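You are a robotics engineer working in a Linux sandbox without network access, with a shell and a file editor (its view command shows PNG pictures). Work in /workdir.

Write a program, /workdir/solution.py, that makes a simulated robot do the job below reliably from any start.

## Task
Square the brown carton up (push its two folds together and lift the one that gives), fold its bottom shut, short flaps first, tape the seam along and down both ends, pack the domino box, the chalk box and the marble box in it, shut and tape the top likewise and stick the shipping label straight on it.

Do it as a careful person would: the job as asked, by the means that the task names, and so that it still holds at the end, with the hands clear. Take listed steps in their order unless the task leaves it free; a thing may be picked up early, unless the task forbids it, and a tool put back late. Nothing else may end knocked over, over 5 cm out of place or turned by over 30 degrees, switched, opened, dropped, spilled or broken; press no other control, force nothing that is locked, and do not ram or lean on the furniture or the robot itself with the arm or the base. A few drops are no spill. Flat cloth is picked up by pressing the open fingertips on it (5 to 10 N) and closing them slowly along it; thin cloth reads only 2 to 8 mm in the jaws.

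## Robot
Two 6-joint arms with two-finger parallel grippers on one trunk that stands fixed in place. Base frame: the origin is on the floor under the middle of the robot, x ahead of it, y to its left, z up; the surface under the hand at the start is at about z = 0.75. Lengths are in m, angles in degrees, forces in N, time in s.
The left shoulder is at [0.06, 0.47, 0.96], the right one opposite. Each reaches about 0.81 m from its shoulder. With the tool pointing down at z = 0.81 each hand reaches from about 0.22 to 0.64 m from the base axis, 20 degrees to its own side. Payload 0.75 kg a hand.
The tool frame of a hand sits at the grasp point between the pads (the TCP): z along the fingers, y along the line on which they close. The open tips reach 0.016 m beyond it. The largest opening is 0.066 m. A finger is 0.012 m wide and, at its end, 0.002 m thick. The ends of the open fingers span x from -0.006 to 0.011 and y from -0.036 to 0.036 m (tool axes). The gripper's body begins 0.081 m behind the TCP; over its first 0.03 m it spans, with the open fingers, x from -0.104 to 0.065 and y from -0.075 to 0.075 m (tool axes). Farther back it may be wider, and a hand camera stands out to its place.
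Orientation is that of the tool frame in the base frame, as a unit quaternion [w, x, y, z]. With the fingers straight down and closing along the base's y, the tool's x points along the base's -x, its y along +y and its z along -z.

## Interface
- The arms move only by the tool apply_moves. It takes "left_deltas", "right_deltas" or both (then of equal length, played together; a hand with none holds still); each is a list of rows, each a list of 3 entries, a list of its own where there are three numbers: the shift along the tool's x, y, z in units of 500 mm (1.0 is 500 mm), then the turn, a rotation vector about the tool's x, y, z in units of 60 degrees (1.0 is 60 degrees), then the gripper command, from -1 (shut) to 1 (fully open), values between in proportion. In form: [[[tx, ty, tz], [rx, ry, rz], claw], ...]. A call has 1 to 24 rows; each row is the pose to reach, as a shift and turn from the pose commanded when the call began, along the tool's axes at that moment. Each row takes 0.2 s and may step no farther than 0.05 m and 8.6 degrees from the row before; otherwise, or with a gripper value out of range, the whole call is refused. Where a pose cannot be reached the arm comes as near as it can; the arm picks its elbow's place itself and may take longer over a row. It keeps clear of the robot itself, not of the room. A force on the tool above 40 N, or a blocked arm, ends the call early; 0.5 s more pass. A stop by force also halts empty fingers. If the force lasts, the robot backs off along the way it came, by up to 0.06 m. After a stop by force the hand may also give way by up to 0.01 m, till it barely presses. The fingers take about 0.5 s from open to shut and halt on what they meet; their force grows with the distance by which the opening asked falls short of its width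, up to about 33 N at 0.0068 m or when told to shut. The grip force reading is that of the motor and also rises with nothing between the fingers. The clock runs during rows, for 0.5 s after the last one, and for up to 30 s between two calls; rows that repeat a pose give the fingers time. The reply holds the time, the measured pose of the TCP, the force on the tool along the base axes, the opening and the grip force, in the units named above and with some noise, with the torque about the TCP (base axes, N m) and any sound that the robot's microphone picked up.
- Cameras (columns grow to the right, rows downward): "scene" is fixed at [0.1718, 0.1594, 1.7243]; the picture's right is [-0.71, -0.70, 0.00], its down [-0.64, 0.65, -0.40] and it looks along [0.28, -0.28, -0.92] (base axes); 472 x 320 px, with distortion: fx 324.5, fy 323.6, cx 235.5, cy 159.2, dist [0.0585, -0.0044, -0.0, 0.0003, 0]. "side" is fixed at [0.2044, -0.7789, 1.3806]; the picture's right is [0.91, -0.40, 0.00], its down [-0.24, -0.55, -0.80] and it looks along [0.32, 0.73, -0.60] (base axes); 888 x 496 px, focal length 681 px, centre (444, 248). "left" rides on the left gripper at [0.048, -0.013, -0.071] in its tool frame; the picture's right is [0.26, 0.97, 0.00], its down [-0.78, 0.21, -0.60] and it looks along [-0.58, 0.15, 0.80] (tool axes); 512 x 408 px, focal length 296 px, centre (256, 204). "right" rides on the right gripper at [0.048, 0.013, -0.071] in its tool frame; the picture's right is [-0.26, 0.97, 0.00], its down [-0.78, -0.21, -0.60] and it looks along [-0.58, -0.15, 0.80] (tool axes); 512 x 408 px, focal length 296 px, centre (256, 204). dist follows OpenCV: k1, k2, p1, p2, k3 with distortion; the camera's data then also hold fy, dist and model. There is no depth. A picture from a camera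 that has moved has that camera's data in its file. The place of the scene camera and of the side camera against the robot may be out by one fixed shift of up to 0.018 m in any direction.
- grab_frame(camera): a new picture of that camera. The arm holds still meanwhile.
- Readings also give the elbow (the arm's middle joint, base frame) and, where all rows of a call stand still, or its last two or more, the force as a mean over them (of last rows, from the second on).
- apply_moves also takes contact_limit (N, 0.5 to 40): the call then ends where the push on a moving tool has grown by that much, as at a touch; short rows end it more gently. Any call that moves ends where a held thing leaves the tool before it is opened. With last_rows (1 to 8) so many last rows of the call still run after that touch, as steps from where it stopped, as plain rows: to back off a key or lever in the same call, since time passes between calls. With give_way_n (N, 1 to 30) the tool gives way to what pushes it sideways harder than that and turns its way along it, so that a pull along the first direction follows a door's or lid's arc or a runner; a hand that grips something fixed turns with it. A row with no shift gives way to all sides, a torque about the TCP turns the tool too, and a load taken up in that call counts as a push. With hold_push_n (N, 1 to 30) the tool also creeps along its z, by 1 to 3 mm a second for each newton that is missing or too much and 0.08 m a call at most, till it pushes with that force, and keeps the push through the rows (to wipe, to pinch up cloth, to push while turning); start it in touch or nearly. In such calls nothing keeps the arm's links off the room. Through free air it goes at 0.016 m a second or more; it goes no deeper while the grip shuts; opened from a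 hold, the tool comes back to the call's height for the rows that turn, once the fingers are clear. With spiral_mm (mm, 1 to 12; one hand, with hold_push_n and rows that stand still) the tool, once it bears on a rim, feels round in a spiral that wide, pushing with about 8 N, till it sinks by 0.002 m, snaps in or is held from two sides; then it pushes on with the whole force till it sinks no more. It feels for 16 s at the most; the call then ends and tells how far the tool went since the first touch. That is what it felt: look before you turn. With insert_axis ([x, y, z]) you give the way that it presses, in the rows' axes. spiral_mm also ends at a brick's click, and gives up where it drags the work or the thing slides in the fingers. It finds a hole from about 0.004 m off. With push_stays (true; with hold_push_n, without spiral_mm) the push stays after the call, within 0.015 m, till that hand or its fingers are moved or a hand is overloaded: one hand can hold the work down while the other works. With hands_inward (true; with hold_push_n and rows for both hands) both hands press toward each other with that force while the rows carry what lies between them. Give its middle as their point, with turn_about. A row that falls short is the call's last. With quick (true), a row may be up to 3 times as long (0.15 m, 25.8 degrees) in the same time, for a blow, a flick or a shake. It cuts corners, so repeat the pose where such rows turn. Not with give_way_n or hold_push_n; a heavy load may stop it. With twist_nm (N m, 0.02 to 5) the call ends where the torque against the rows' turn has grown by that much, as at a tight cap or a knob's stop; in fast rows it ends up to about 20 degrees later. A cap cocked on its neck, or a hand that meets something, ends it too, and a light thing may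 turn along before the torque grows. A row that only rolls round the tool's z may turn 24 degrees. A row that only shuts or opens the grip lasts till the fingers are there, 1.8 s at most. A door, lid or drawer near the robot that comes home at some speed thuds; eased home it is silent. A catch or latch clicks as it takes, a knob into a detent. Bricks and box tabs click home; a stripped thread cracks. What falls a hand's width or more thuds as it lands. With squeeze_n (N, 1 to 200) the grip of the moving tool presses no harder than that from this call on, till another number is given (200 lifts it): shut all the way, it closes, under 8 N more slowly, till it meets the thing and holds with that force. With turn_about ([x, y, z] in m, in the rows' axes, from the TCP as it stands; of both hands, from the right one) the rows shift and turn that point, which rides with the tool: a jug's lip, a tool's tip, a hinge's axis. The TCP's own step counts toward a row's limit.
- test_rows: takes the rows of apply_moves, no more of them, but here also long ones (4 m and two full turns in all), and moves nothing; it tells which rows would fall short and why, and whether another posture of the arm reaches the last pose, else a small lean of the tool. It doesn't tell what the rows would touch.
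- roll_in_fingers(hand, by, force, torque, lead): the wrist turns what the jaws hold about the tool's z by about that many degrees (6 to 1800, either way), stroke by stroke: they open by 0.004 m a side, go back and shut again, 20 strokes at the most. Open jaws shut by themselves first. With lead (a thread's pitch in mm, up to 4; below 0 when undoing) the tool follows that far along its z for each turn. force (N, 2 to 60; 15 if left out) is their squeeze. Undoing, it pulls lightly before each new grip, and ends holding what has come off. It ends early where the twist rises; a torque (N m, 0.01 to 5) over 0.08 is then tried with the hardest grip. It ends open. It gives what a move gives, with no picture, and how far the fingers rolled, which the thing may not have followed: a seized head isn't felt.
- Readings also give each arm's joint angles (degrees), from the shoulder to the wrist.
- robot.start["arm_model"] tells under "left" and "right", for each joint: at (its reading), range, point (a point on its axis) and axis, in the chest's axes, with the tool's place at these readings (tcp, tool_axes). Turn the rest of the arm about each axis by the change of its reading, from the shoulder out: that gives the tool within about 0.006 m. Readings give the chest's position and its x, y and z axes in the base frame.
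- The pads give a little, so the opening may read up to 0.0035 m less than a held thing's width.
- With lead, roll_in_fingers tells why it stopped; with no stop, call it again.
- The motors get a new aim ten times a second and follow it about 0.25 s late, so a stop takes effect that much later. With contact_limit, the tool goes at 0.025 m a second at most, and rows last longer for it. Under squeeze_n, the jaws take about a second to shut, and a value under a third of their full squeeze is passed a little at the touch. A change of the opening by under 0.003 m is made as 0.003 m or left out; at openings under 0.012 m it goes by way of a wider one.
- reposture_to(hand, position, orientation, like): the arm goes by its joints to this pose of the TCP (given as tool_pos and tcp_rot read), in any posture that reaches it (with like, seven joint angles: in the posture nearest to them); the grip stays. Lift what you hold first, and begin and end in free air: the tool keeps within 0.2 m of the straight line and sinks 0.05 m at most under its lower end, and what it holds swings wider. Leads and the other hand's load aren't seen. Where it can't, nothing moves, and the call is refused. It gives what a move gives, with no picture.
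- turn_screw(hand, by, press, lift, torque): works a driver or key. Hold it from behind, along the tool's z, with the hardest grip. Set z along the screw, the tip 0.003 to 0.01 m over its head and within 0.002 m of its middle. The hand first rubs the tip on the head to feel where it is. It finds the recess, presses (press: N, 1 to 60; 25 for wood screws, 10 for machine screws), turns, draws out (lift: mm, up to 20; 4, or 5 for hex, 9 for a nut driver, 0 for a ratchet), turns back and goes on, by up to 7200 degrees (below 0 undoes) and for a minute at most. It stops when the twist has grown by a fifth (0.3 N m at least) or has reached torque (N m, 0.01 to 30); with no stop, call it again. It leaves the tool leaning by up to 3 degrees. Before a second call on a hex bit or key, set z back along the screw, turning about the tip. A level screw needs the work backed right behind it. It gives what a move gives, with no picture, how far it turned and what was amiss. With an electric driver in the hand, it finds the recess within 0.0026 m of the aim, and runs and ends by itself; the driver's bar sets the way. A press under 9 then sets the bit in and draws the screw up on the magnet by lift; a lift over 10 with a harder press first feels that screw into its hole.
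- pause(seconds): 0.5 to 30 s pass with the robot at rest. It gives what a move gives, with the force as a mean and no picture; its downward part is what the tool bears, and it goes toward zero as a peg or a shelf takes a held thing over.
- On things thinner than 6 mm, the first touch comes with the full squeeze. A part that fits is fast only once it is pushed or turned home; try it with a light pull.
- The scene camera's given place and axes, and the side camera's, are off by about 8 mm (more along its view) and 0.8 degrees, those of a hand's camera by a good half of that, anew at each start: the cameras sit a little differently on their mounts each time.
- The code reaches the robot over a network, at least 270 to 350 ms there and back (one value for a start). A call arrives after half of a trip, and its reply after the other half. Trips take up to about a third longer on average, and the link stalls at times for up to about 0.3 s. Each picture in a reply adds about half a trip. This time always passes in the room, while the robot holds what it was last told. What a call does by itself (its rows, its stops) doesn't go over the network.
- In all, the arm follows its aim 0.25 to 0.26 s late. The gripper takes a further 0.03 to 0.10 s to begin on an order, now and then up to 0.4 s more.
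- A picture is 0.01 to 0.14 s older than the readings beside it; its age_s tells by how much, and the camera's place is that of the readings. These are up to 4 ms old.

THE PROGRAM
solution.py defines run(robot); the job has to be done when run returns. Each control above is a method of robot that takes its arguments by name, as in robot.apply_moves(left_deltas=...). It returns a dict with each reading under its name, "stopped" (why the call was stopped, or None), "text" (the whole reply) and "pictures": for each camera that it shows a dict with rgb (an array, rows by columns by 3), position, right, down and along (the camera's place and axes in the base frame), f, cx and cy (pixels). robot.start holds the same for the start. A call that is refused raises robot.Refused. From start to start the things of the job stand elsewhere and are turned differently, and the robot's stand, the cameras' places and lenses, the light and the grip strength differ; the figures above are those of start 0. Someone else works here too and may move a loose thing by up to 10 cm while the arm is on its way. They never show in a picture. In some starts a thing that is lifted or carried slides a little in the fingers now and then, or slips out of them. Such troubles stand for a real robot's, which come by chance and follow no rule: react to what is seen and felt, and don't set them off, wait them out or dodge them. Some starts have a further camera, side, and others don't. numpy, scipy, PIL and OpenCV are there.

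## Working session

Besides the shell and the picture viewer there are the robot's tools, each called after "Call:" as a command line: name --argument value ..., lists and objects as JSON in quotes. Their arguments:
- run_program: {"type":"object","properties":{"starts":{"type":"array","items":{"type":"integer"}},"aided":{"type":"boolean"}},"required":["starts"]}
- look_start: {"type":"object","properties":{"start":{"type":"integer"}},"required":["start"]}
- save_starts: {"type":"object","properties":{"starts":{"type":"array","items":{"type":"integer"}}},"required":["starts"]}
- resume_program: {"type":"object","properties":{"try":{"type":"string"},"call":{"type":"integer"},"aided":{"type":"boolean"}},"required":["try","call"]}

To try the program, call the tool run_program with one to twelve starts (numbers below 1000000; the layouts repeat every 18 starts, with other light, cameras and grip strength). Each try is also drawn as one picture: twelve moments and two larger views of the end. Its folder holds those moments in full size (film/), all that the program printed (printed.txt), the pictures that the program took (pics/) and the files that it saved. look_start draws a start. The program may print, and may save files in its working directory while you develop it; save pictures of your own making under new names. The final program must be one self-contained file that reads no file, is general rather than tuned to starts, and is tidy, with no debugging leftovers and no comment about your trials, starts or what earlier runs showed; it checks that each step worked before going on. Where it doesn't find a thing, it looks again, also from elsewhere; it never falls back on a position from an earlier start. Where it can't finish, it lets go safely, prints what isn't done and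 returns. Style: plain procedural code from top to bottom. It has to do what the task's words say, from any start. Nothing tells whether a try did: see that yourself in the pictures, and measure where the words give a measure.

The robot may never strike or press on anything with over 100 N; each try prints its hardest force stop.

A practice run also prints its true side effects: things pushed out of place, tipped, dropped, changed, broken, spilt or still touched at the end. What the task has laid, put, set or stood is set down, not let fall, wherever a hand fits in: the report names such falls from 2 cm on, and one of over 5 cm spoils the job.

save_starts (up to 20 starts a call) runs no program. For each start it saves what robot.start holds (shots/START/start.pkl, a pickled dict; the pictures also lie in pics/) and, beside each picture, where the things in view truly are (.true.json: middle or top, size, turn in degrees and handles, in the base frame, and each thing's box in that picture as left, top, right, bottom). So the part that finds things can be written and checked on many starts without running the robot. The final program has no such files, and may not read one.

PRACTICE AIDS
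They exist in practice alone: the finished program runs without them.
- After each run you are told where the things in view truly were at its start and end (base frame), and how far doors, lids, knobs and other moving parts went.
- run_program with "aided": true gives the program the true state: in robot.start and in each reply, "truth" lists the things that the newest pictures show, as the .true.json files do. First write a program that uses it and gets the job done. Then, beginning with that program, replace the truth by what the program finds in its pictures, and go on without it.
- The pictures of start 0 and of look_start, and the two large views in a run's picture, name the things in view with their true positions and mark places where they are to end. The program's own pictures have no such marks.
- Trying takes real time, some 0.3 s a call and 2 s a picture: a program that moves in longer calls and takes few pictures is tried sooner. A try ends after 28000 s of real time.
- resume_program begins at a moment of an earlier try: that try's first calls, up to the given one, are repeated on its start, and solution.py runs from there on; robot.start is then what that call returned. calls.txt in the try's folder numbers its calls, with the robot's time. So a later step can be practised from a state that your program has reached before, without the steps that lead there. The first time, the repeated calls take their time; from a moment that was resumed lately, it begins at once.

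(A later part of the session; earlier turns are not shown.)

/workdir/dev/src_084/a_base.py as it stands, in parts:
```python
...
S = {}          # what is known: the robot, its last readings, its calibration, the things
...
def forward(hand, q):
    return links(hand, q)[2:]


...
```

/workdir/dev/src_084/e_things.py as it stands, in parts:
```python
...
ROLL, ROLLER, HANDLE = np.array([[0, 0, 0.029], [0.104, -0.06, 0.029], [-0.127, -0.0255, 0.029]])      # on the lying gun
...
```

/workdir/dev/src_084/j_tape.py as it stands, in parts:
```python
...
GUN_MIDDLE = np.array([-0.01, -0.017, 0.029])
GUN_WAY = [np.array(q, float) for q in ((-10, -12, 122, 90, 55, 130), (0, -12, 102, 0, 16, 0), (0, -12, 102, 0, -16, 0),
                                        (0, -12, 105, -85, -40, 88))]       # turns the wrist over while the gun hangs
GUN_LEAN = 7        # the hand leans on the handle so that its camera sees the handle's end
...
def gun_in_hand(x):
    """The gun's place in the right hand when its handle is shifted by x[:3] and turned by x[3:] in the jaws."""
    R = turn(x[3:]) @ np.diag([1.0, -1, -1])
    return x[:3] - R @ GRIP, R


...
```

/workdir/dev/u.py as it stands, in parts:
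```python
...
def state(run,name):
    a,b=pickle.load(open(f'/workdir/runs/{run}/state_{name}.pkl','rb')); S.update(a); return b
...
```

```bash
cd /workdir; cat dev/dbg.py dev/full.py dev/u.py dev/e56.py dev/e65.py dev/tr.sh
```

```text
# ---- dev only
import pickle, os, time, traceback
np.set_printoptions(precision=4, suppress=True, linewidth=170)
DBG={'n':0,'T':{},'now':{},'quiet':False}
START=int(os.getcwd().split('start')[-1]) if 'start' in os.getcwd() else -1
def A(*v): return np.array(v,float)
_call=call; _picture=picture
def call(name,**kw):
    r=_call(name,**kw); DBG['n']+=1
    if r.get('truth'):
        DBG['now']={t['name']:t for t in r['truth']}; DBG['T'].update(DBG['now'])
    if 'time' in r:
        extra=[l for l in r['text'].split('\n') if not l.startswith(('time','left_','right_','chest','left joints','right joints','stops so far'))]
        if extra and not DBG['quiet']: print('   >>',DBG['n'],[e[:150] for e in extra])
        with open('trace.txt','a') as f:
            where='>'.join(x.name for x in traceback.extract_stack()[:-1] if x.filename.endswith('solution.py') and x.name not in('run','stages','move','swing_joints','play','follow','<module>','call'))
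            if extra: f.write('      >> %s %s\n'%([e[:200] for e in extra],[np.round(joints(h)).astype(int).tolist() for h in HANDS]))
            f.write('%d t=%.0f %s %s | %s\n'%(DBG['n'],r['time'],where,' '.join('%s %s e%s F%s g%.1f'%(h[0].upper(),np.round(pose(h)[0]*1000).astype(int),np.round((pose(h)[0]-aim(h)[0])*1000).astype(int),np.round(r[h+'_wrist_force']).astype(int),gap(h)*1000) for h in HANDS if h+'_deltas' in kw),ctext()+gtext()))
    return r
def picture(hand):
    s=_picture(hand); s['n']=DBG['n']; pickle.dump(dict(s,truth=DBG.get('now'),things=dict(S['things'])),open('shot_%03d.pkl'%DBG['n'],'wb')); return s
def mark(name):
    open('marks.txt','a').write('%s %d t %.0f cpu %.0f\n'%(name,DBG['n'],S['read']['time'],time.process_time())); pickle.dump(({k:v for k,v in S.items() if k!='robot'},DBG),open(f'state_{name}.pkl','wb'))
def resume(robot,run,name):
    a,b=pickle.load(open(f'/workdir/runs/{run}/state_{name}.pkl','rb')); S.update(heard=''); S.update(a); DBG.update(b); S['robot']=robot; patch_view()
def ctruth(T=None):
    """front wall centre, axes (u,v,w), theta, flaps from whatever truth parts are listed"""
    T=T or DBG['now']; P={n[13:]:t for n,t in T.items() if n.startswith('brown carton ') and 'pivot' in t}
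    w=[P[n]['now'] for n in('left wall','right wall') if n in P]+[180-P[n]['now'] for n in('back wall',) if n in P]
    t=w[0] if w else DBG.get('theta',90); DBG['theta']=t
    e=A(-cosd(t),0,sind(t)); n=A(sind(t),0,cosd(t)); a=A(.11,0,.0015); b=A(-.11,0,.0015); U,V=X,Y
    M={'left wall':(a+.15*e,-V),'right wall':(b,-V),'back wall':(b+.15*e,-V)}
    for end,s in(('bottom',-1),('top',1)):
        M[f'front {end} flap']=(s*.0505*V,-s*U); M[f'back {end} flap']=(b+.15*e+A(.11,0,.00175)+s*.0505*V,s*U)
        M[f'left {end} flap']=(a+.075*e+n*.00175+s*.047*V,-s*e); M[f'right {end} flap']=(b+.075*e-n*.00175+s*.047*V,s*e)
    ks=[k for k in P if k in M]
    if len(ks)<2: return None
    F=A(1,-1,1); m=np.array([M[k][0]*F for k in ks]); d=np.array([P[k]['pivot'] for k in ks])
    H=(d-d.mean(0)).T@(m-m.mean(0))+0.01*sum(np.outer(P[k]['axis'],M[k][1]*F) for k in ks)
    Uu,_,Vt=np.linalg.svd(H); R=Uu@np.diag([1,1,np.linalg.det(Uu@Vt)])@Vt
    return d.mean(0)-R@m.mean(0),R*F,t,{''.join(x[0] if x not in('back','bottom') else x[:2] for x in k.split()[:2]):P[k]['now'] for k in ks if 'flap' in k}
def ctext(T=None):
    c=ctruth(T)
    if c is None: return ''
    O,R,t,f=c; mid=O+R@A(-.075*cosd(t),0,.075*sind(t)+.0015)
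    return 'C%s y%.1f up%s th%.0f %s'%(np.round(mid*1000).astype(int),wrap(yaw_of(R[:,0] if abs(R[2,0])<.7 else R[:,2]),180),np.round(np.degrees(np.arcsin(R[2]))).astype(int),t,' '.join('%s=%.0f'%kv for kv in sorted(f.items()) if abs(kv[1])>2))
def side():
    if "side" in DBG.get("cams",()): call("grab_frame",camera="side")
def scene(): call('grab_frame',camera='scene')
def gtruth():
    g=DBG['now'].get('red tape gun')
    if not g: return None
    p,R=pose('right'); d=unit(np.array(g['centre'])-g['handles'][0]); z=unit(R[:,2]-d*(d@R[:,2])); a=turn(z*10.3)@d; b=np.cross(-z,a)
    return np.array(g['centre'])+a*.037+b*.009+z*.029,np.column_stack([a,b,-z])
def gtext():
    g=gtruth()
    if 'gun' in S['things'] or g is None or 'carton' not in S['things']: return ''
    p,R=pose('right'); r=g[0]+g[1]@ROLLER; m,t,w=seam(); c=ctruth()
    if c: m=c[0]+c[1]@A(-.075*cosd(c[2]),0,.075*sind(c[2])+.0015)
    return ' G piv%.0f inp%.0f tool%s carton%s'%(np.degrees(np.arcsin(g[1][:,0]@R[:,2])),np.degrees(np.arcsin(g[1][:,0]@R[:,1])),np.round(R.T@(r-p)*1000).astype(int),np.round(A(t,w,Z)@(r-m)*1000).astype(int))
def rep(tag):
    print(tag,DBG['n'],np.round(S['things']['carton'][:3]*1000),np.round(S['things']['carton'][3:11]),ctext()); mark(tag)
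def rep(tag):
    print(tag,DBG['n'],np.round(S['things']['carton'][:3]*1000),np.round(S['things']['carton'][3:11]),ctext()); mark(tag)
def guarded(f):
    try: f()
    except Failed as e: print('FAILED',e,[(x.name,x.lineno) for x in traceback.extract_tb(e.__traceback__)][1:]); mark('failed')

def patch_view():
    for h in HANDS:
        if 'view' not in S[h]:
            s=situated(dict(rgb=np.zeros((408,512,3),np.uint8),f=296.0,c=A(255.5,203.5),hand=h,q=PARKED[h],other=PARKED[h],gap=.066))
            S[h]['view']=dict(f=s['f'],c=s['c'],free=free_view(dict(s,masks=s['masks'][:2])))

def logged(name,text=lambda r,*a:''):
    f=globals()[name]
    def g(*a,**k):
        r=f(*a,**k)
        try: t=text(r,*a)
        except Exception as e: t=repr(e)
        if t is not None: open('log.txt','a').write('%d %s %s\n'%(DBG['n'],name,t))
        return r
    globals()[name]=g
def cstate(*a): return '%s %s %s'%(np.round(S['things']['carton'][:3]*1000).astype(int),np.round(S['things']['carton'][3:11]).astype(int),ctext())
def marked(name):
    def t(*a):
        k=DBG.setdefault('count',{}); k[name]=k.get(name,0)+1
        if 'DRY' not in globals(): mark('%s%d'%(name,k[name]))
        return cstate()
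    logged(name,t)
def lab(*a):
    l=DBG['now'].get('shipping label'); m,t,w=seam(); c=ctruth()
    if c: m=c[0]+c[1]@A(-.075*cosd(c[2]),0,.075*sind(c[2])+.0015)
    return l and (np.round(A(t,w,Z)@(l['centre']-m)*1000),l['yaw'],l['tilt'],l['foot_top_z'],ctext()[:30])
for n in 'survey square_up stand_on_flaps fold_short_flaps fold_long_flaps take_gun put_gun_back close_end turn_over pack stand_carton'.split(): marked(n)
logged('see_gun',lambda *a:'%s piv %.1f %s'%(np.round(S['right']['point']*1000,1),np.degrees(np.arcsin(S['right']['held'][1][2,0])),gtext()))
logged('start_tape',lambda r:'%s %s'%(r,gtext())); logged('tape_shown',lambda r,*a:np.round(r*100).astype(int).tolist() if np.isfinite(r).all() else np.round(r,2))
logged('taped',lambda r:r); logged('open_carton',cstate); logged('folds_give',lambda r,x,plan,most:(r,plan[1],most)); logged('overbend',cstate); logged('see_label',lambda r,*a:(r,lab()))
logged('still_there',lambda r,*a:None if r else a[0]); logged('set_box',lambda r,*a:a[:2])
def stages(first=0):
    for name,step in STEPS[first:]:
        globals()[step.__name__]()
    for h in HANDS: park(h)
    print('DONE')
logged('slide_flat',lambda r,g:'%s %s'%(np.round(g[:4],3),cstate()))
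import os,sys
for f in sorted(os.listdir('/workdir/src')):
    if f.endswith('.py') and f[0]!='z': exec(open('/workdir/src/'+f).read())
import pickle,glob
np.set_printoptions(precision=4, suppress=True, linewidth=170)
def A(*v): return np.array(v,float)
def shots_of(run): return [pickle.load(open(f,'rb')) for f in sorted(glob.glob(f'/workdir/runs/{run}/shot_*.pkl'))]
def state(run,name):
    a,b=pickle.load(open(f'/workdir/runs/{run}/state_{name}.pkl','rb')); S.update(a); return b
def rect(s,O,a,b,na,nb,res):
    i,j=np.meshgrid(np.arange(na),np.arange(nb)); m=project(s,O+i[...,None]*res*a+j[...,None]*res*b).astype(np.float32)
    return cv2.remap(s['rgb'],m[...,0],m[...,1],cv2.INTER_CUBIC)
def save(ims,cols=None,name='a'):
    cols=cols or len(ims); H=max(i.shape[0] for i in ims); W=max(i.shape[1] for i in ims); M=np.zeros(((len(ims)+cols-1)//cols*H,cols*W,3),np.uint8)
    for k,i in enumerate(ims):
        if i.ndim==2: i=np.dstack([i]*3)
        M[k//cols*H:k//cols*H+i.shape[0],k%cols*W:k%cols*W+i.shape[1]]=i
    cv2.imwrite(f'/workdir/v/{name}.png',M[:,:,::-1])
import json
def layout(k):
    T={}
    for f in sorted(glob.glob(f'/workdir/shots/{k}/pics/*.true.json')):
        for t in json.load(open(f))['things']: T.setdefault(t['name'],t)
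    return T
def draw(shot,shapes,others=(),scale=1.0,mask=True):
    im=shot['rgb'].copy()
    if mask: im[free_view(shot)==0]//=2
    im=cv2.resize(im,None,fx=scale,fy=scale,interpolation=cv2.INTER_CUBIC)
    for sh,col in zip(shapes,[(255,0,255),(0,255,255),(255,255,0),(0,0,255)]*5):
        for a,b in (project(shot,sh[0][in_sight(shot,sh,others)])+.5)*scale-.5:
            if max(abs(a).max(),abs(b).max())<3000: cv2.line(im,tuple((a*16).astype(int)),tuple(((a+(b-a)*.5)*16).astype(int)),col,1,cv2.LINE_AA,4)
    return im
def finger_masks(s):
    p,R=s['tool']; f=FINGER+[0,s['gap']/2,0]; return [p+f@R.T,p+(f*[1,-1,1])@R.T]

def logged(name,text=lambda r,*a:''):
    f=globals()[name]
    def g(*a,**k):
        r=f(*a,**k)
        try: t=text(r,*a)
        except Exception as e: t=repr(e)
        if t is not None: open('log.txt','a').write('%d %s %s\n'%(DBG['n'],name,t))
        return r
    globals()[name]=g
def cstate(*a): return '%s %s %s'%(np.round(S['things']['carton'][:3]*1000).astype(int),np.round(S['things']['carton'][3:11]).astype(int),ctext())
def marked(name):
    def t(*a):
        k=DBG.setdefault('count',{}); k[name]=k.get(name,0)+1
        if 'DRY' not in globals(): mark('%s%d'%(name,k[name]))
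        return cstate()
    logged(name,t)
def lab(*a):
    l=DBG['now'].get('shipping label'); m,t,w=seam(); c=ctruth()
    if c: m=c[0]+c[1]@A(-.075*cosd(c[2]),0,.075*sind(c[2])+.0015)
    return l and (np.round(A(t,w,Z)@(l['centre']-m)*1000),l['yaw'],l['tilt'],l['foot_top_z'],ctext()[:30])
for n in 'survey square_up stand_on_flaps fold_short_flaps fold_long_flaps take_gun put_gun_back close_end turn_over pack stand_carton'.split(): marked(n)
logged('see_gun',lambda *a:'%s piv %.1f %s'%(np.round(S['right']['point']*1000,1),np.degrees(np.arcsin(S['right']['held'][1][2,0])),gtext()))
logged('start_tape',lambda r:'%s %s'%(r,gtext())); logged('tape_shown',lambda r,*a:np.round(r*100).astype(int).tolist() if np.isfinite(r).all() else np.round(r,2))
logged('taped',lambda r:r); logged('open_carton',cstate); logged('folds_give',lambda r,x,plan,most:(r,plan[1],most)); logged('overbend',cstate); logged('see_label',lambda r,*a:(r,lab()))
logged('still_there',lambda r,*a:None if r else a[0]); logged('set_box',lambda r,*a:a[:2])
def stages(first=0):
    for name,step in STEPS[first:]:
        globals()[step.__name__]()
    for h in HANDS: park(h)
    print('DONE')
logged('slide_flat',lambda r,g:'%s %s'%(np.round(g[:4],3),cstate()))
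logged('see_carton',cstate)
def _wrap(step):
    def g():
        try: globals()[step.__name__]()
        except Exception as e:
            print('FAILED',repr(e),[(x.name,x.lineno) for x in traceback.extract_tb(e.__traceback__) if x.name!='g'],DBG['n']); mark('failed'); raise
    return g
STEPS=[(n,_wrap(s)) for n,s in STEPS]
DBG['quiet']=True

def logged(name,text=lambda r,*a:''):
    f=globals()[name]
    def g(*a,**k):
        r=f(*a,**k)
        try: t=text(r,*a)
        except Exception as e: t=repr(e)
        if t is not None: open('log.txt','a').write('%d %s %s\n'%(DBG['n'],name,t))
        return r
    globals()[name]=g
def cstate(*a): return '%s %s %s'%(np.round(S['things']['carton'][:3]*1000).astype(int),np.round(S['things']['carton'][3:11]).astype(int),ctext())
def marked(name):
    def t(*a):
        k=DBG.setdefault('count',{}); k[name]=k.get(name,0)+1
        if 'DRY' not in globals(): mark('%s%d'%(name,k[name]))
        return cstate()
    logged(name,t)
def lab(*a):
    l=DBG['now'].get('shipping label'); m,t,w=seam(); c=ctruth()
    if c: m=c[0]+c[1]@A(-.075*cosd(c[2]),0,.075*sind(c[2])+.0015)
    return l and (np.round(A(t,w,Z)@(l['centre']-m)*1000),l['yaw'],l['tilt'],l['foot_top_z'],ctext()[:30])
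for n in 'survey square_up stand_on_flaps fold_short_flaps fold_long_flaps take_gun put_gun_back close_end turn_over pack stand_carton'.split(): marked(n)
logged('see_gun',lambda *a:'%s piv %.1f %s'%(np.round(S['right']['point']*1000,1),np.degrees(np.arcsin(S['right']['held'][1][2,0])),gtext()))
logged('start_tape',lambda r:'%s %s'%(r,gtext())); logged('tape_shown',lambda r,*a:np.round(r*100).astype(int).tolist() if np.isfinite(r).all() else np.round(r,2))
logged('taped',lambda r:r); logged('open_carton',cstate); logged('folds_give',lambda r,x,plan,most:(r,plan[1],most)); logged('overbend',cstate); logged('see_label',lambda r,*a:(r,lab()))
logged('still_there',lambda r,*a:None if r else a[0]); logged('set_box',lambda r,*a:a[:2])
def stages(first=0):
    for name,step in STEPS[first:]:
        globals()[step.__name__]()
    for h in HANDS: park(h)
    print('DONE')
logged('slide_flat',lambda r,g:'%s %s'%(np.round(g[:4],3),cstate()))
logged('see_carton',cstate)
def part(): square_up(); stand_on_flaps(); print(cstate())
def run(robot):
    resume(robot,'084_start%d'%START,'survey1'); DBG['quiet']=True; guarded(part)
#!/bin/bash
# tr.sh run from [to] : trace lines
awk -v a=$2 -v b=${3:-9999} '/^ +>>/{m=$0;next} $1>=a&&$1<=b&&$0!~/still_picture/{if(m)print m; print} {m=""}' /workdir/runs/$1/trace.txt | sed 's/\[ */[/g; s/  */ /g; s/[a-z_]*>\([a-z_]*>[a-z_]*\)/\1/g' | cut -c1-${4:-210}
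```

```bash
cd /workdir; cat runs/087_start24/log.txt | cut -c1-220 | sed -n 1,45p; bash dev/tr.sh 087_start24 155 200 230
```

```text
38 survey [ 454 -131  756] [96  0 90  2  0  0  0  0] C[ 443 -140  756] y-86.0 up[ 0  0 90] th2 
55 folds_give (True, (0, 16, 0), 20)
64 open_carton [ 420 -169  825] [90  0 90 72  0  0  0  0] C[ 397 -186  828] y89.3 up[ 0  0 90] th83 
75 see_carton [ 409 -176  825] [90  0 90 82  0  0  0  0] C[ 397 -186  828] y89.3 up[ 0  0 90] th83 
90 overbend [ 410 -163  829] [91  0 90 90  0  0  0  0] C[ 396 -170  829] y88.4 up[ 0  0 90] th93 
100 see_carton [ 403 -161  826] [90  0 90 93  0  0  0  0] C[ 396 -170  829] y88.4 up[ 0  0 90] th93 
100 square_up [ 403 -161  826] [90  0 90 93  0  0  0  0] C[ 396 -170  829] y88.4 up[ 0  0 90] th93 
118 see_carton [ 397 -164  879] [-21   0   0  90   1   1   1   0] C[ 387 -173  876] y-22.8 up[  0 -90   0] th90 
118 stand_carton [ 397 -164  879] [-21   0   0  90   1   1   1   0] C[ 387 -173  876] y-22.8 up[  0 -90   0] th90 
118 stand_on_flaps [ 397 -164  879] [-21   0   0  90   1   1   1   0] C[ 387 -173  876] y-22.8 up[  0 -90   0] th90 
127 fold_short_flaps [ 397 -164  879] [-21   0   0  90  90  90   1   0] C[ 386 -172  876] y-23.5 up[  0 -90   0] th90 lbo=102 rbo=102
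158 fold_long_flaps [ 397 -164  879] [-21   0   0  90  90  90  90  90] C[ 386 -174  876] y-23.7 up[  0 -90   0] th90 babo=90 fbo=90 lbo=90 rbo=90
161 see_carton [ 398 -163  877] [-22   0   0  90  90  90  90  90] C[ 386 -174  876] y-23.7 up[  0 -90   0] th90 babo=90 fbo=90 lbo=90 rbo=90
174 take_gun [ 398 -163  877] [-22   0   0  90  90  90  90  90] C[ 386 -173  876] y-23.6 up[  0 -90   0] th90 babo=90 fbo=90 lbo=90 rbo=90
177 see_gun [193.7  34.5   7.2] piv 3.6  G piv14 inp-1 tool[188  36  24] carton[-157   67  136]
183 see_gun [192.1  34.5   1. ] piv -0.1  G piv14 inp0 tool[193  38  24] carton[-147   30   70]
189 see_gun [191.1  34.5 -32.1] piv -5.5  G piv12 inp-4 tool[197  26  17] carton[-159   29   62]
193 start_tape False  G piv11 inp-4 tool[197  24  12] carton[-160   58   62]
203 put_gun_back [ 398 -163  877] [-22   0   0  90  90  90  90  90] C[ 387 -173  876] y-23.7 up[  0 -90   0] th90 babo=90 fbo=90 lbo=90 rbo=90
206 see_carton [ 396 -164  876] [-22   0   0  90  90  90  90  90] C[ 387 -173  876] y-23.7 up[  0 -90   0] th90 babo=90 fbo=90 lbo=90 rbo=90
215 still_there gun
227 take_gun [ 396 -164  876] [-22   0   0  90  90  90  90  90] C[ 386 -173  876] y-23.6 up[  0 -90   0] th90 babo=90 fbo=90 lbo=90 rbo=90
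230 see_gun [183.7  34.5  -8.1] piv -1.7  G piv11 inp-0 tool[186  38  16] carton[-154   56  139]
236 see_gun [186.8  34.5   8.6] piv 0.3  G piv11 inp0 tool[190  39  16] carton[-145   36   63]
242 see_gun [190.3  34.5 -15.8] piv -1.4  G piv10 inp-0 tool[195  37  13] carton[-147   14   60]
246 start_tape False  G piv10 inp-0 tool[197  38  13] carton[-145   40   63]
256 put_gun_back [ 396 -164  876] [-22   0   0  90  90  90  90  90] C[ 386 -173  876] y-23.6 up[  0 -90   0] th90 babo=90 fbo=90 lbo=90 rbo=90
259 see_carton [ 397 -165  875] [-22   0   0  90  90  90  90  90] C[ 386 -173  876] y-23.7 up[  0 -90   0] th90 babo=90 fbo=90 lbo=90 rbo=90
268 still_there gun
280 take_gun [ 397 -165  875] [-22   0   0  90  90  90  90  90] C[ 386 -173  876] y-23.6 up[  0 -90   0] th90 babo=90 fbo=90 lbo=90 rbo=90
283 see_gun [195.3  34.5  -5.4] piv -0.3  G piv16 inp0 tool[186  39  31] carton[-155   71  138]
289 see_gun [197.3  34.5  16.1] piv 3.9  G piv15 inp-0 tool[194  37  29] carton[-148   45   67]
295 see_gun [201.4  34.5   6.7] piv 5.4  G piv16 inp1 tool[198  40  30] carton[-145   24   67]
299 start_tape False  G piv15 inp-3 tool[203  27  29] carton[-156   32   62]
309 put_gun_back [ 397 -165  875] [-22   0   0  90  90  90  90  90] C[ 386 -173  876] y-23.6 up[  0 -90   0] th90 babo=90 fbo=90 lbo=90 rbo=90
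312 see_carton [ 397 -166  876] [-22   0   0  90  90  90  90  90] C[ 386 -173  876] y-23.7 up[  0 -90   0] th90 babo=90 fbo=90 lbo=90 rbo=90
321 still_there gun
333 take_gun [ 397 -166  876] [-22   0   0  90  90  90  90  90] C[ 386 -173  876] y-23.6 up[  0 -90   0] th90 babo=90 fbo=90 lbo=90 rbo=90
336 see_gun [194.2  34.5  -0.8] piv 0.7  G piv14 inp0 tool[187  38  27] carton[-154   67  137]
342 see_gun [190.9  34.5   6.9] piv 0.6  G piv14 inp1 tool[192  41  25] carton[-146   36   71]
348 see_gun [194.4  34.5 -23.8] piv -2.9  G piv13 inp-0 tool[196  38  24] carton[-148   27   62]
352 start_tape False  G piv13 inp-0 tool[198  37  22] carton[-148   56   67]
362 put_gun_back [ 397 -166  876] [-22   0   0  90  90  90  90  90] C[ 386 -173  876] y-23.6 up[  0 -90   0] th90 babo=90 fbo=90 lbo=90 rbo=90
155 t=350 close_bottom>gclose_end>gfold_long_flaps>hold_seampress>set_on L [330 -135 957] e[0 0 1] F[1 -1 2] g44.1 | C[385 -177 876] y-23.7 up[0 -90 0] th90 babo=81 fbo=90 lbo=90 rbo=90
156 t=351 close_bottom>gclose_end>gfold_long_flaps>hold_seampress>set_on L [329 -137 954] e[-1 -2 6] F[1 -1 6] g44.1 | C[385 -176 876] y-23.7 up[0 -90 0] th90 babo=81 fbo=90 lbo=90 rbo=90
157 t=352 close_bottom>gclose_end>gfold_long_flaps>hold_seampress>set_on L [329 -134 945] e[-2 1 -3] F[1 -4 18] g43.8 | C[386 -174 876] y-23.7 up[0 -90 0] th90 babo=90 fbo=90 lbo=90 rbo=90
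158 t=355 close_bottom>gclose_end>gfold_long_flaps>lift_off R [442 -169 991] e[-1 2 -2] F[0 0 -4] g0.0 | C[386 -174 876] y-23.7 up[0 -90 0] th90 babo=90 fbo=90 lbo=90 rbo=90
159 t=359 close_bottom>gclose_end>gsee_carton>look>travel R [387 -332 1140] e[0 0 -2] F[1 0 -4] g66.0 | C[386 -174 876] y-23.7 up[0 -90 0] th90 babo=90 fbo=90 lbo=90 rbo=90
162 t=368 close_bottom>gclose_end>gtake_gun>reach_for>travel R [430 -408 995] e[23 72 119] F[1 0 3] g50.1 | C[386 -174 876] y-23.7 up[0 -90 0] th90 babo=90 fbo=90 lbo=90 rbo=90
163 t=372 close_bottom>gclose_end>gtake_gun>reach_for>travel R [410 -480 878] e[2 0 2] F[2 0 3] g50.1 | C[386 -174 876] y-23.7 up[0 -90 0] th90 babo=90 fbo=90 lbo=90 rbo=90
166 t=376 close_bottom>gclose_end>g>take_gun R [404 -476 876] e[2 -1 0] F[8 0 -1] g50.1 | C[386 -173 876] y-23.7 up[0 -90 0] th90 babo=90 fbo=90 lbo=90 rbo=90
167 t=378 close_bottom>gclose_end>g>take_gun R [393 -480 779] e[2 -1 2] F[3 0 3] g50.1 | C[386 -173 876] y-23.7 up[0 -90 0] th90 babo=90 fbo=90 lbo=90 rbo=90 G piv-7 inp2 tool[168 46 -25] carton[-282 -213 -92]
168 t=380 close_bottom>gclose_end>gtake_gun>set_grip R [393 -480 778] e[2 -1 1] F[2 -1 7] g22.2 | C[386 -173 876] y-23.7 up[0 -90 0] th90 babo=90 fbo=90 lbo=90 rbo=90 G piv-7 inp3 tool[168 45 -25] carton[-282 -214 -92]
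169 t=384 close_bottom>gclose_end>gtake_gun>carry R [437 -455 888] e[2 -1 0] F[1 1 -1] g21.9 | C[386 -173 876] y-23.7 up[0 -90 0] th90 babo=90 fbo=90 lbo=90 rbo=90 G piv-5 inp1 tool[173 43 -30] carton[-287 -232 -109]
170 t=386 close_bottom>gclose_end>gtake_gun>carry R [418 -450 1002] e[2 0 1] F[7 -4 -8] g21.9 | C[386 -173 876] y-23.7 up[0 -90 0] th90 babo=90 fbo=90 lbo=90 rbo=90 G piv-6 inp1 tool[173 40 -33] carton[-289 -234 35]
171 t=392 close_bottom>gclose_end>g>take_gun R [504 -426 1105] e[-44 44 -106] F[0 -1 -8] g21.9 | C[386 -173 876] y-23.6 up[0 -90 0] th90 babo=90 fbo=90 lbo=90 rbo=90 G piv-4 inp0 tool[179 28 -30] carton[-133 -68 345]
172 t=396 close_bottom>gclose_end>g>take_gun R [549 -469 1210] e[1 1 -1] F[0 0 -9] g21.9 | C[386 -173 876] y-23.6 up[0 -90 0] th90 babo=90 fbo=90 lbo=90 rbo=90 G piv14 inp-0 tool[194 25 25] carton[-223 -202 141]
173 t=397 close_bottom>gclose_end>gtake_gun>reposture | C[386 -173 876] y-23.6 up[0 -90 0] th90 babo=90 fbo=90 lbo=90 rbo=90 G piv14 inp-0 tool[188 22 22] carton[-320 -166 261]
174 t=400 close_bottom>gclose_end>g>take_gun R [512 -343 1255] e[3 -1 2] F[7 0 -2] g21.9 | C[386 -173 876] y-23.6 up[0 -90 0] th90 babo=90 fbo=90 lbo=90 rbo=90 G piv14 inp-0 tool[189 33 23] carton[-152 -65 193]
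175 t=402 close_bottom>gclose_end>lay_tapeg>start_tape R [601 -239 1187] e[0 0 2] F[-10 -2 -6] g21.9 | C[387 -173 876] y-23.7 up[0 -90 0] th90 babo=90 fbo=90 lbo=90 rbo=90 G piv15 inp0 tool[188 38 25] carton[-155 67 136]
178 t=407 close_bottom>gclose_end>lay_tapeg>start_tape R [604 -242 1055] e[0 -2 3] F[1 1 -2] g21.9 | C[387 -173 876] y-23.7 up[0 -90 0] th90 babo=90 fbo=90 lbo=90 rbo=90 G piv14 inp0 tool[190 39 25] carton[-145 31 2]
179 t=409 close_bottom>gclose_end>lay_tapeg>start_tape R [588 -231 1051] e[-3 4 -1] F[13 -1 -6] g23.4 | C[387 -173 876] y-23.7 up[0 -90 0] th90 babo=90 fbo=90 lbo=90 rbo=90 G piv15 inp-7 tool[194 16 26] carton[-127 34 -4]
180 t=412 close_bottom>gclose_end>lay_tapeg>start_tape R [588 -230 1106] e[-3 5 -3] F[2 -2 -8] g23.7 | C[387 -173 876] y-23.7 up[0 -90 0] th90 babo=90 fbo=90 lbo=90 rbo=90 G piv14 inp-7 tool[195 13 25] carton[-126 32 51]
181 t=414 close_bottom>gclose_end>lay_tapeg>start_tape R [608 -242 1124] e[-1 1 3] F[-10 -2 -6] g21.9 | C[387 -173 876] y-23.7 up[0 -90 0] th90 babo=90 fbo=90 lbo=90 rbo=90 G piv14 inp1 tool[194 40 24] carton[-145 30 69]
184 t=419 close_bottom>gclose_end>lay_tapeg>start_tape R [602 -247 1054] e[1 -1 4] F[-1 0 -1] g21.9 | C[387 -173 876] y-23.7 up[0 -90 0] th90 babo=90 fbo=90 lbo=90 rbo=90 G piv14 inp0 tool[193 39 23] carton[-144 36 0]
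185 t=421 close_bottom>gclose_end>lay_tapeg>start_tape R [585 -237 1048] e[-3 4 -2] F[13 0 -6] g22.8 | C[387 -173 876] y-23.7 up[0 -90 0] th90 babo=90 fbo=90 lbo=90 rbo=90 G piv15 inp-7 tool[197 14 26] carton[-127 40 -8]
186 t=424 close_bottom>gclose_end>lay_tapeg>start_tape R [585 -237 1103] e[-3 4 -5] F[2 -1 -9] g23.1 | C[387 -173 876] y-23.7 up[0 -90 0] th90 babo=90 fbo=90 lbo=90 rbo=90 G piv14 inp-8 tool[197 12 25] carton[-126 38 47]
187 t=426 close_bottom>gclose_end>lay_tapeg>start_tape R [607 -249 1122] e[0 0 2] F[-11 -1 -5] g21.9 | C[387 -173 876] y-23.7 up[0 -90 0] th90 babo=90 fbo=90 lbo=90 rbo=90 G piv12 inp-4 tool[197 25 17] carton[-159 29 61]
190 t=430 close_bottom>gclose_end>lay_tapeg>start_tape R [607 -232 1057] e[0 0 6] F[2 1 -1] g21.9 | C[387 -173 876] y-23.7 up[0 -90 0] th90 babo=90 fbo=90 lbo=90 rbo=90 G piv12 inp-4 tool[196 25 17] carton[-156 63 -2]
191 t=432 close_bottom>gclose_end>lay_tapeg>start_tape R [592 -224 1050] e[-2 3 -1] F[11 0 -7] g22.2 | C[387 -173 876] y-23.7 up[0 -90 0] th90 babo=90 fbo=90 lbo=90 rbo=90 G piv12 inp-5 tool[197 19 18] carton[-126 64 -3]
192 t=435 close_bottom>gclose_end>lay_tapeg>start_tape R [591 -223 1105] e[-3 4 -4] F[3 -1 -9] g22.5 | C[387 -173 876] y-23.7 up[0 -90 0] th90 babo=90 fbo=90 lbo=90 rbo=90 G piv12 inp-7 tool[197 13 18] carton[-128 64 51]
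193 t=437 close_bottom>gclose_end>lay_tapeg>start_tape R [612 -234 1122] e[0 0 1] F[-10 -2 -5] g21.9 | C[387 -173 876] y-23.7 up[0 -90 0] th90 babo=90 fbo=90 lbo=90 rbo=90 G piv11 inp-4 tool[197 24 12] carton[-160 58 62]
194 t=439 close_bottom>gclose_end>lay_tape>shift R [614 -235 1219] e[1 -1 -1] F[1 -1 -7] g21.9 | C[387 -173 876] y-23.7 up[0 -90 0] th90 babo=90 fbo=90 lbo=90 rbo=90 G piv11 inp-4 tool[197 24 12] carton[-162 57 160]
195 t=442 close_bottom>gclose_end>g>put_gun_back R [549 -470 1320] e[1 0 0] F[0 -1 -8] g21.6 | C[387 -173 876] y-23.7 up[0 -90 0] th90 babo=90 fbo=90 lbo=90 rbo=90 G piv2 inp-0 tool[195 23 -15] carton[-290 -178 252]
196 t=444 close_bottom>gclose_end>gput_gun_back>reposture | C[387 -173 876] y-23.7 up[0 -90 0] th90 babo=90 fbo=90 lbo=90 rbo=90 G piv8 inp0 tool[202 23 4] carton[-204 -213 135]
197 t=450 close_bottom>gclose_end>g>put_gun_back R [484 -395 1101] e[15 -19 -23] F[6 1 -3] g21.6 | C[387 -173 876] y-23.7 up[0 -90 0] th90 babo=90 fbo=90 lbo=90 rbo=90 G piv42 inp-1 tool[158 25 107] carton[-272 -33 318]
198 t=452 close_bottom>gclose_end>g>put_gun_back R [469 -376 1127] e[0 0 3] F[6 -1 -3] g21.6 | C[387 -173 876] y-23.7 up[0 -90 0] th90 babo=90 fbo=90 lbo=90 rbo=90 G piv42 inp-1 tool[161 31 104] carton[-333 -104 297]
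199 t=455 close_bottom>gclose_end>g>put_gun_back R [414 -440 1007] e[2 0 4] F[-6 4 -2] g21.9 | C[387 -173 876] y-23.7 up[0 -90 0] th90 babo=90 fbo=90 lbo=90 rbo=90 G piv43 inp6 tool[148 57 113] carton[-222 -97 37]
200 t=457 close_bottom>gclose_end>g>put_gun_back R [432 -446 893] e[1 0 1] F[-6 3 0] g21.9 | C[387 -173 876] y-23.7 up[0 -90 0] th90 babo=90 fbo=90 lbo=90 rbo=90 G piv41 inp6 tool[152 58 108] carton[-226 -101 -99]
```

```bash
cd /workdir; cat > dev/q1.py <<'E'
exec(open('/workdir/dev/u.py').read())
b=state('087_start24','take_gun1')
print(S['read']['right_grasp_force'],S['things']['stand'])
for r in sorted(glob.glob('runs/08[467]_*/state_take_gun1.pkl')):
    a,b=pickle.load(open(r,'rb')); print(r[5:17],a['read']['right_grasp_force'],a['things']['stand'][:2])
p,R0=gun_in_hand(np.r_[np.zeros(4),GUN_LEAN,0]); com=p+R0@GUN_MIDDLE; print(com)
way=GUN_WAY
for a,b in zip(way,way[1:]):
    for q in np.linspace(a,b,9):
        P,R=forward('right',q); tq=np.cross(com,R.T@(-Z*4.5)); 
        print(np.round(q),np.round(tq,2),np.round(P+R@(p+R0@ROLLER),3),np.round(R.T@Z,2))
E
python dev/q1.py; grep -h "take_gun" runs/087_start2[0235]/trace.txt | sed 's/C\[.*G piv/G piv/' | awk '{print $1,$(NF-8),$(NF-7),$(NF-6),$(NF-5),$(NF-4)}' | grep piv | head -70
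```

```text
20.8 [ 0.6622 -0.0891  0.7502  0.7964]
084_start17/ 33.1 [ 0.6121 -0.2606]
084_start9/s 25.6 [ 0.5931 -0.2099]
086_start0/s 32.7 [ 0.6483 -0.2736]
086_start1/s 32.8 [ 0.5878 -0.1652]
086_start3/s 32.5 [ 0.6934 -0.221 ]
087_start20/ 33.4 [ 0.6691 -0.2032]
087_start22/ 32.9 [ 0.707  -0.2199]
087_start23/ 29.4 [ 0.7472 -0.315 ]
087_start24/ 20.8 [ 0.6622 -0.0891]
087_start25/ 24.1 [ 0.6905 -0.1482]
[ 0.0717 -0.0085 -0.0149]
[-10. -12. 122.  90.  55. 130.] [ 0.05 -0.03  0.24] [ 0.585 -0.505  1.201] [ 0.54 -0.82 -0.2 ]
[ -9. -12. 120.  79.  50. 114.] [ 0.02 -0.05  0.12] [ 0.575 -0.456  1.252] [ 0.81 -0.48 -0.34]
[ -8. -12. 117.  68.  45.  98.] [-0.01 -0.08 -0.02] [ 0.552 -0.391  1.276] [ 0.89 -0.04 -0.44]
[ -6. -12. 114.  56.  40.  81.] [-0.05 -0.12 -0.16] [ 0.52  -0.326  1.267] [ 0.76  0.39 -0.52]
[ -5. -12. 112.  45.  36.  65.] [-0.07 -0.15 -0.25] [ 0.486 -0.28   1.226] [ 0.43  0.72 -0.55]
[ -4. -12. 110.  34.  31.  49.] [-0.08 -0.17 -0.27] [ 0.459 -0.267  1.163] [-0.01  0.85 -0.53]
[ -2. -12. 107.  22.  26.  32.] [-0.07 -0.19 -0.22] [ 0.446 -0.292  1.098] [-0.46  0.75 -0.48]
[ -1. -12. 104.  11.  21.  16.] [-0.04 -0.18 -0.11] [ 0.45  -0.353  1.052] [-0.81  0.44 -0.39]
[  0. -12. 102.   0.  16.   0.] [-0.01 -0.15  0.04] [ 0.47  -0.436  1.041] [-0.96  0.   -0.28]
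[  0. -12. 102.   0.  16.   0.] [-0.01 -0.15  0.04] [ 0.47  -0.436  1.041] [-0.96  0.   -0.28]
[  0. -12. 102.   0.  12.   0.] [-0.01 -0.13  0.04] [ 0.485 -0.436  1.05 ] [-0.98  0.   -0.21]
[  0. -12. 102.   0.   8.   0.] [-0.01 -0.11  0.04] [ 0.5   -0.436  1.059] [-0.99  0.   -0.14]
[  0. -12. 102.   0.   4.   0.] [-0.   -0.09  0.04] [ 0.514 -0.436  1.07 ] [-1.    0.   -0.07]
[  0. -12. 102.   0.   0.   0.] [ 0.   -0.07  0.04] [ 0.527 -0.436  1.081] [-1.  0.  0.]
[  0. -12. 102.   0.  -4.   0.] [ 0.   -0.04  0.04] [ 0.54  -0.436  1.093] [-1.    0.    0.07]
[  0. -12. 102.   0.  -8.   0.] [ 0.01 -0.02  0.04] [ 0.551 -0.436  1.107] [-0.99  0.    0.14]
[  0. -12. 102.   0. -12.   0.] [0.01 0.   0.04] [ 0.562 -0.436  1.121] [-0.98  0.    0.21]
[  0. -12. 102.   0. -16.   0.] [0.01 0.02 0.04] [ 0.572 -0.436  1.135] [-0.96  0.    0.28]
[  0. -12. 102.   0. -16.   0.] [0.01 0.02 0.04] [ 0.572 -0.436  1.135] [-0.96  0.    0.28]
[  0. -12. 102. -11. -19.  11.] [0.01 0.04 0.04] [ 0.574 -0.422  1.142] [-0.95 -0.    0.31]
[  0. -12. 103. -21. -22.  22.] [0.01 0.05 0.04] [ 0.573 -0.406  1.145] [-0.94 -0.01  0.34]
[  0. -12. 103. -32. -25.  33.] [0.01 0.05 0.04] [ 0.567 -0.387  1.144] [-0.94 -0.02  0.34]
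[  0. -12. 104. -42. -28.  44.] [0.01 0.04 0.04] [ 0.555 -0.368  1.137] [-0.95 -0.03  0.32]
[  0. -12. 104. -53. -31.  55.] [0.01 0.03 0.04] [ 0.539 -0.35   1.126] [-0.96 -0.02  0.28]
[  0. -12. 104. -64. -34.  66.] [0.01 0.   0.04] [ 0.517 -0.336  1.11 ] [-0.98 -0.01  0.21]
[  0. -12. 105. -74. -37.  77.] [ 0.   -0.03  0.03] [ 0.49  -0.326  1.091] [-0.99  0.02  0.13]
[  0. -12. 105. -85. -40.  88.] [-0.   -0.06  0.02] [ 0.46  -0.323  1.071] [-1.    0.07  0.02]
184 G piv-7 inp1 tool[175 36
185 G piv-7 inp0 tool[176 33
186 G piv-6 inp0 tool[179 39
187 G piv-6 inp0 tool[178 38
188 G piv-6 inp-0 tool[183 30
189 G piv-6 inp-0 tool[187 32
190 G piv-6 inp0 tool[184 33
191 G piv-5 inp-0 tool[185 35
505 G piv-7 inp1 tool[177 34
506 G piv-7 inp-0 tool[178 32
507 G piv-6 inp-0 tool[180 38
508 G piv-6 inp-0 tool[180 36
509 G piv-6 inp-0 tool[183 29
510 G piv-6 inp-1 tool[188 31
511 G piv-6 inp-0 tool[185 33
512 G piv-6 inp-0 tool[186 35
580 G piv-6 inp1 tool[177 35
581 G piv-7 inp0 tool[178 34
582 G piv-7 inp0 tool[179 39
583 G piv-5 inp1 tool[181 39
584 G piv-5 inp0 tool[186 31
585 G piv-5 inp-0 tool[190 32
586 G piv-5 inp-0 tool[188 33
587 G piv-5 inp-0 tool[189 35
181 G piv-6 inp1 tool[170 36
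182 G piv-7 inp1 tool[170 36
183 G piv-6 inp0 tool[175 43
184 G piv-6 inp1 tool[174 42
185 G piv-5 inp0 tool[183 26
186 G piv-6 inp0 tool[193 31
187 G piv-5 inp-1 tool[188 30
188 G piv-5 inp-0 tool[190 35
202 G piv-7 inp2 tool[184 44
203 G piv-7 inp1 tool[185 42
204 G piv-6 inp-0 tool[190 32
205 G piv-7 inp0 tool[189 35
206 G piv-5 inp-1 tool[184 34
207 G piv-5 inp-1 tool[188 28
208 G piv-6 inp-1 tool[190 29
209 G piv-6 inp-1 tool[189 23
186 G piv-5 inp1 tool[176 40
187 G piv-6 inp2 tool[176 39
188 G piv-3 inp-3 tool[174 49
189 G piv-3 inp-3 tool[174 49
190 G piv-3 inp-3 tool[175 48
191 G piv-3 inp-3 tool[175 48
192 G piv-3 inp-3 tool[175 49
193 G piv-3 inp-3 tool[176 48
206 G piv-4 inp1 tool[179 38
207 G piv-6 inp1 tool[177 39
208 G piv-2 inp0 tool[181 36
209 G piv-1 inp-0 tool[181 36
258 G piv-4 inp1 tool[180 41
259 G piv-6 inp0 tool[179 35
260 G piv-0 inp-0 tool[183 36
261 G piv-0 inp-0 tool[183 35
313 G piv-5 inp1 tool[178 37
314 G piv-6 inp1 tool[177 36
315 G piv-5 inp-0 tool[179 35
316 G piv-5 inp-0 tool[179 34
317 G piv-4 inp-1 tool[187 25
318 G piv-4 inp-1 tool[187 30
319 G piv-3 inp-1 tool[184 35
320 G piv-4 inp-1 tool[186 34
367 G piv-5 inp1 tool[177 41
368 G piv-7 inp2 tool[176 40
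369 G piv-2 inp0 tool[181 36
370 G piv-2 inp-0 tool[180 35
371 G piv-1 inp-1 tool[188 27
372 G piv9 inp-1 tool[189 31
```

```bash
cd /workdir; grep -E "see_gun|start_tape|see_carton" runs/087_start25/log.txt | cut -c1-120 | sed -n 4,30p; bash dev/tr.sh 087_start25 208 230 400 | sed 's/close_bottom>gclose_end>//; s/up\[.*rbo=[0-9]*//' | cut -c1-200; echo; bash dev/tr.sh 084_start9 170 215 400 | grep -E "start_tape|>>" | sed 's/close_bottom>gclose_end>//; s/up\[.*rbo=[0-9]*//' | cut -c1-200
```

```text
180 see_carton [ 390 -161  878] [-22   0   0  96  90  90  90  90] C[ 383 -159  876] y-22.7 up[  0 -90   0] th88 babo=90 
212 see_gun [183.5  34.5  -3.2] piv -0.5  G piv-1 inp-1 tool[186  33 -11] carton[-160   20  137]
218 see_gun [187.   34.5  12.3] piv 3.2  G piv2 inp-1 tool[189  32  -1] carton[-154    4   63]
224 see_gun [187.6  34.5   6.5] piv 5.4  G piv4 inp-1 tool[192  32   4] carton[-154   -6   64]
228 start_tape False  G piv6 inp-1 tool[194  32  12] carton[-153    7   61]
242 see_carton [ 389 -161  878] [-23   0   0  96  90  90  90  90] C[ 382 -160  876] y-22.8 up[  0 -90   0] th89 babo=90 
264 see_gun [184.8  34.5  -1.6] piv 0.1  G piv-0 inp-0 tool[188  35  -8] carton[-156   23  134]
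270 see_gun [187.7  34.5   5.4] piv -0.9  G piv2 inp-1 tool[191  31  -1] carton[-152    2   62]
276 see_gun [190.2  34.5  -1.3] piv 2.9  G piv2 inp-1 tool[193  31   0] carton[-153   -3   62]
280 start_tape False  G piv4 inp-2 tool[196  29   6] carton[-155    8   62]
294 see_carton [ 390 -162  877] [-23   0   0  96  90  90  90  90] C[ 382 -160  876] y-22.7 up[  0 -90   0] th89 babo=90 
323 see_gun [183.4  34.5 -10. ] piv -4.8  G piv-4 inp-0 tool[185  35  -8] carton[-157   23  135]
329 see_gun [186.6  34.5  -1.1] piv -4.6  G piv-4 inp-1 tool[189  32  -8] carton[-155    2   62]
335 see_gun [186.   34.5  -3.6] piv -1.1  G piv-4 inp-1 tool[191  31  -8] carton[-154   -5   62]
339 start_tape False  G piv-3 inp-1 tool[195  31  -5] carton[-152   -1   58]
352 see_carton [ 389 -161  877] [-22   0   0  96  90  90  90  90] C[ 382 -160  876] y-22.6 up[  0 -90   0] th89 babo=90 
377 see_gun [191.4  34.5  -1.5] piv -0.8  G piv9 inp-1 tool[188  32  21] carton[-161   52  136]
383 see_gun [191.2  34.5  15.6] piv 2.0  G piv9 inp-1 tool[191  32  20] carton[-153   23   67]
389 see_gun [189.6  34.5  20. ] piv 10.5  G piv9 inp-1 tool[193  32  19] carton[-153    4   65]
393 start_tape False  G piv12 inp-1 tool[195  31  29] carton[-154    9   61]
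208 t=481 gtake_gun>carry R [474 -449 889] e[2 -2 -4] F[2 0 -2] g22.0 | C[382 -160 876] y-22.8  G piv-2 inp0 tool[181 36 -13] carton[-335 -252 -107]
209 t=483 gtake_gun>carry R [460 -436 1006] e[3 1 1] F[6 -4 -9] g22.0 | C[382 -160 876] y-22.8  G piv-1 inp-0 tool[181 36 -11] carton[-338 -247 43]
210 t=487 lay_tapeg>start_tape R [593 -239 1189] e[0 -2 3] F[-10 -1 -6] g22.0 | C[382 -160 876] y-22.8  G piv-1 inp0 tool[186 36 -11] carton[-158 19 136]
213 t=493 lay_tapeg>start_tape R [594 -242 1048] e[2 -1 6] F[3 0 -1] g22.0 | C[382 -160 876] y-22.8  G piv-1 inp-0 tool[186 35 -10] carton[-149 -2 0]
214 t=495 lay_tapeg>start_tape R [576 -232 1042] e[-2 4 -1] F[12 -2 -7] g22.7 | C[382 -160 876] y-22.8  G piv-1 inp-5 tool[189 20 -10] carton[-125 -2 -7]
215 t=498 lay_tapeg>start_tape R [576 -233 1096] e[-3 4 -4] F[3 -2 -9] g22.7 | C[382 -160 876] y-22.8  G piv-0 inp-6 tool[190 15 -8] carton[-126 -1 46]
216 t=500 lay_tapeg>start_tape R [598 -244 1114] e[0 -1 2] F[-10 0 -5] g22.0 | C[382 -160 876] y-22.8  G piv1 inp-1 tool[189 33 -2] carton[-152 3 63]
219 t=505 lay_tapeg>start_tape R [593 -247 1051] e[2 -1 5] F[1 1 -1] g22.0 | C[382 -160 876] y-22.8  G piv1 inp-1 tool[189 31 -3] carton[-153 -12 -1]
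220 t=507 lay_tapeg>start_tape R [576 -236 1046] e[-2 4 0] F[12 -2 -6] g22.7 | C[382 -160 876] y-22.8  G piv1 inp-5 tool[192 18 -2] carton[-127 -9 -5]
221 t=510 lay_tapeg>start_tape R [575 -236 1100] e[-3 4 -3] F[2 -2 -8] g22.7 | C[382 -160 876] y-22.8  G piv2 inp-6 tool[193 15 1] carton[-126 -8 49]
222 t=511 lay_tapeg>start_tape R [597 -248 1118] e[0 -1 2] F[-9 0 -6] g22.0 | C[382 -160 876] y-22.8  G piv4 inp-0 tool[191 34 6] carton[-151 -4 65]
225 t=516 lay_tapeg>start_tape R [599 -234 1050] e[3 -1 4] F[1 0 -1] g22.0 | C[382 -160 876] y-22.8  G piv4 inp-1 tool[191 32 4] carton[-152 2 -4]
226 t=519 lay_tapeg>start_tape R [581 -224 1045] e[-2 4 -1] F[14 -2 -6] g22.7 | C[382 -160 876] y-22.8  G piv4 inp-5 tool[195 17 5] carton[-127 2 -8]
227 t=522 lay_tapeg>start_tape R [580 -224 1100] e[-3 4 -4] F[2 -1 -9] g23.1 | C[382 -160 876] y-22.8  G piv4 inp-6 tool[195 14 5] carton[-126 2 47]
228 t=523 lay_tapeg>start_tape R [602 -236 1118] e[0 -1 2] F[-11 1 -6] g21.7 | C[382 -160 876] y-22.8  G piv6 inp-1 tool[194 32 12] carton[-153 7 61]
229 t=525 lay_tape>shift R [604 -238 1212] e[3 -2 -4] F[-2 1 -7] g21.7 | C[382 -160 876] y-22.8  G piv7 inp-1 tool[193 32 15] carton[-156 9 156]
230 t=529 g>put_gun_back R [551 -472 1319] e[3 -2 -1] F[1 -1 -10] g21.7 | C[382 -160 876] y-22.8  G piv6 inp-1 tool[190 30 10] carton[-321 -172 263]

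175 t=377 lay_tapeg>start_tape R [587 -240 1185] e[-1 0 3] F[-8 -1 -5] g21.9 | C[382 -156 876] y-23.7  G piv-1 inp-1 tool[188 32 -4] carton[-158 24 129]
178 t=382 lay_tapeg>start_tape R [587 -245 1044] e[1 0 5] F[2 0 -2] g21.9 | C[382 -156 876] y-23.7  G piv-1 inp-0 tool[187 34 -5] carton[-146 0 -6]
179 t=385 lay_tapeg>start_tape R [573 -239 1038] e[-1 1 -1] F[13 -1 -6] g22.4 | C[382 -156 876] y-23.7  G piv-1 inp-4 tool[190 22 -5] carton[-126 -2 -12]
180 t=388 lay_tapeg>start_tape R [572 -237 1094] e[-2 3 -3] F[5 -2 -9] g22.6 | C[382 -156 876] y-23.7  G piv-1 inp-4 tool[191 21 -4] carton[-125 -1 43]
```

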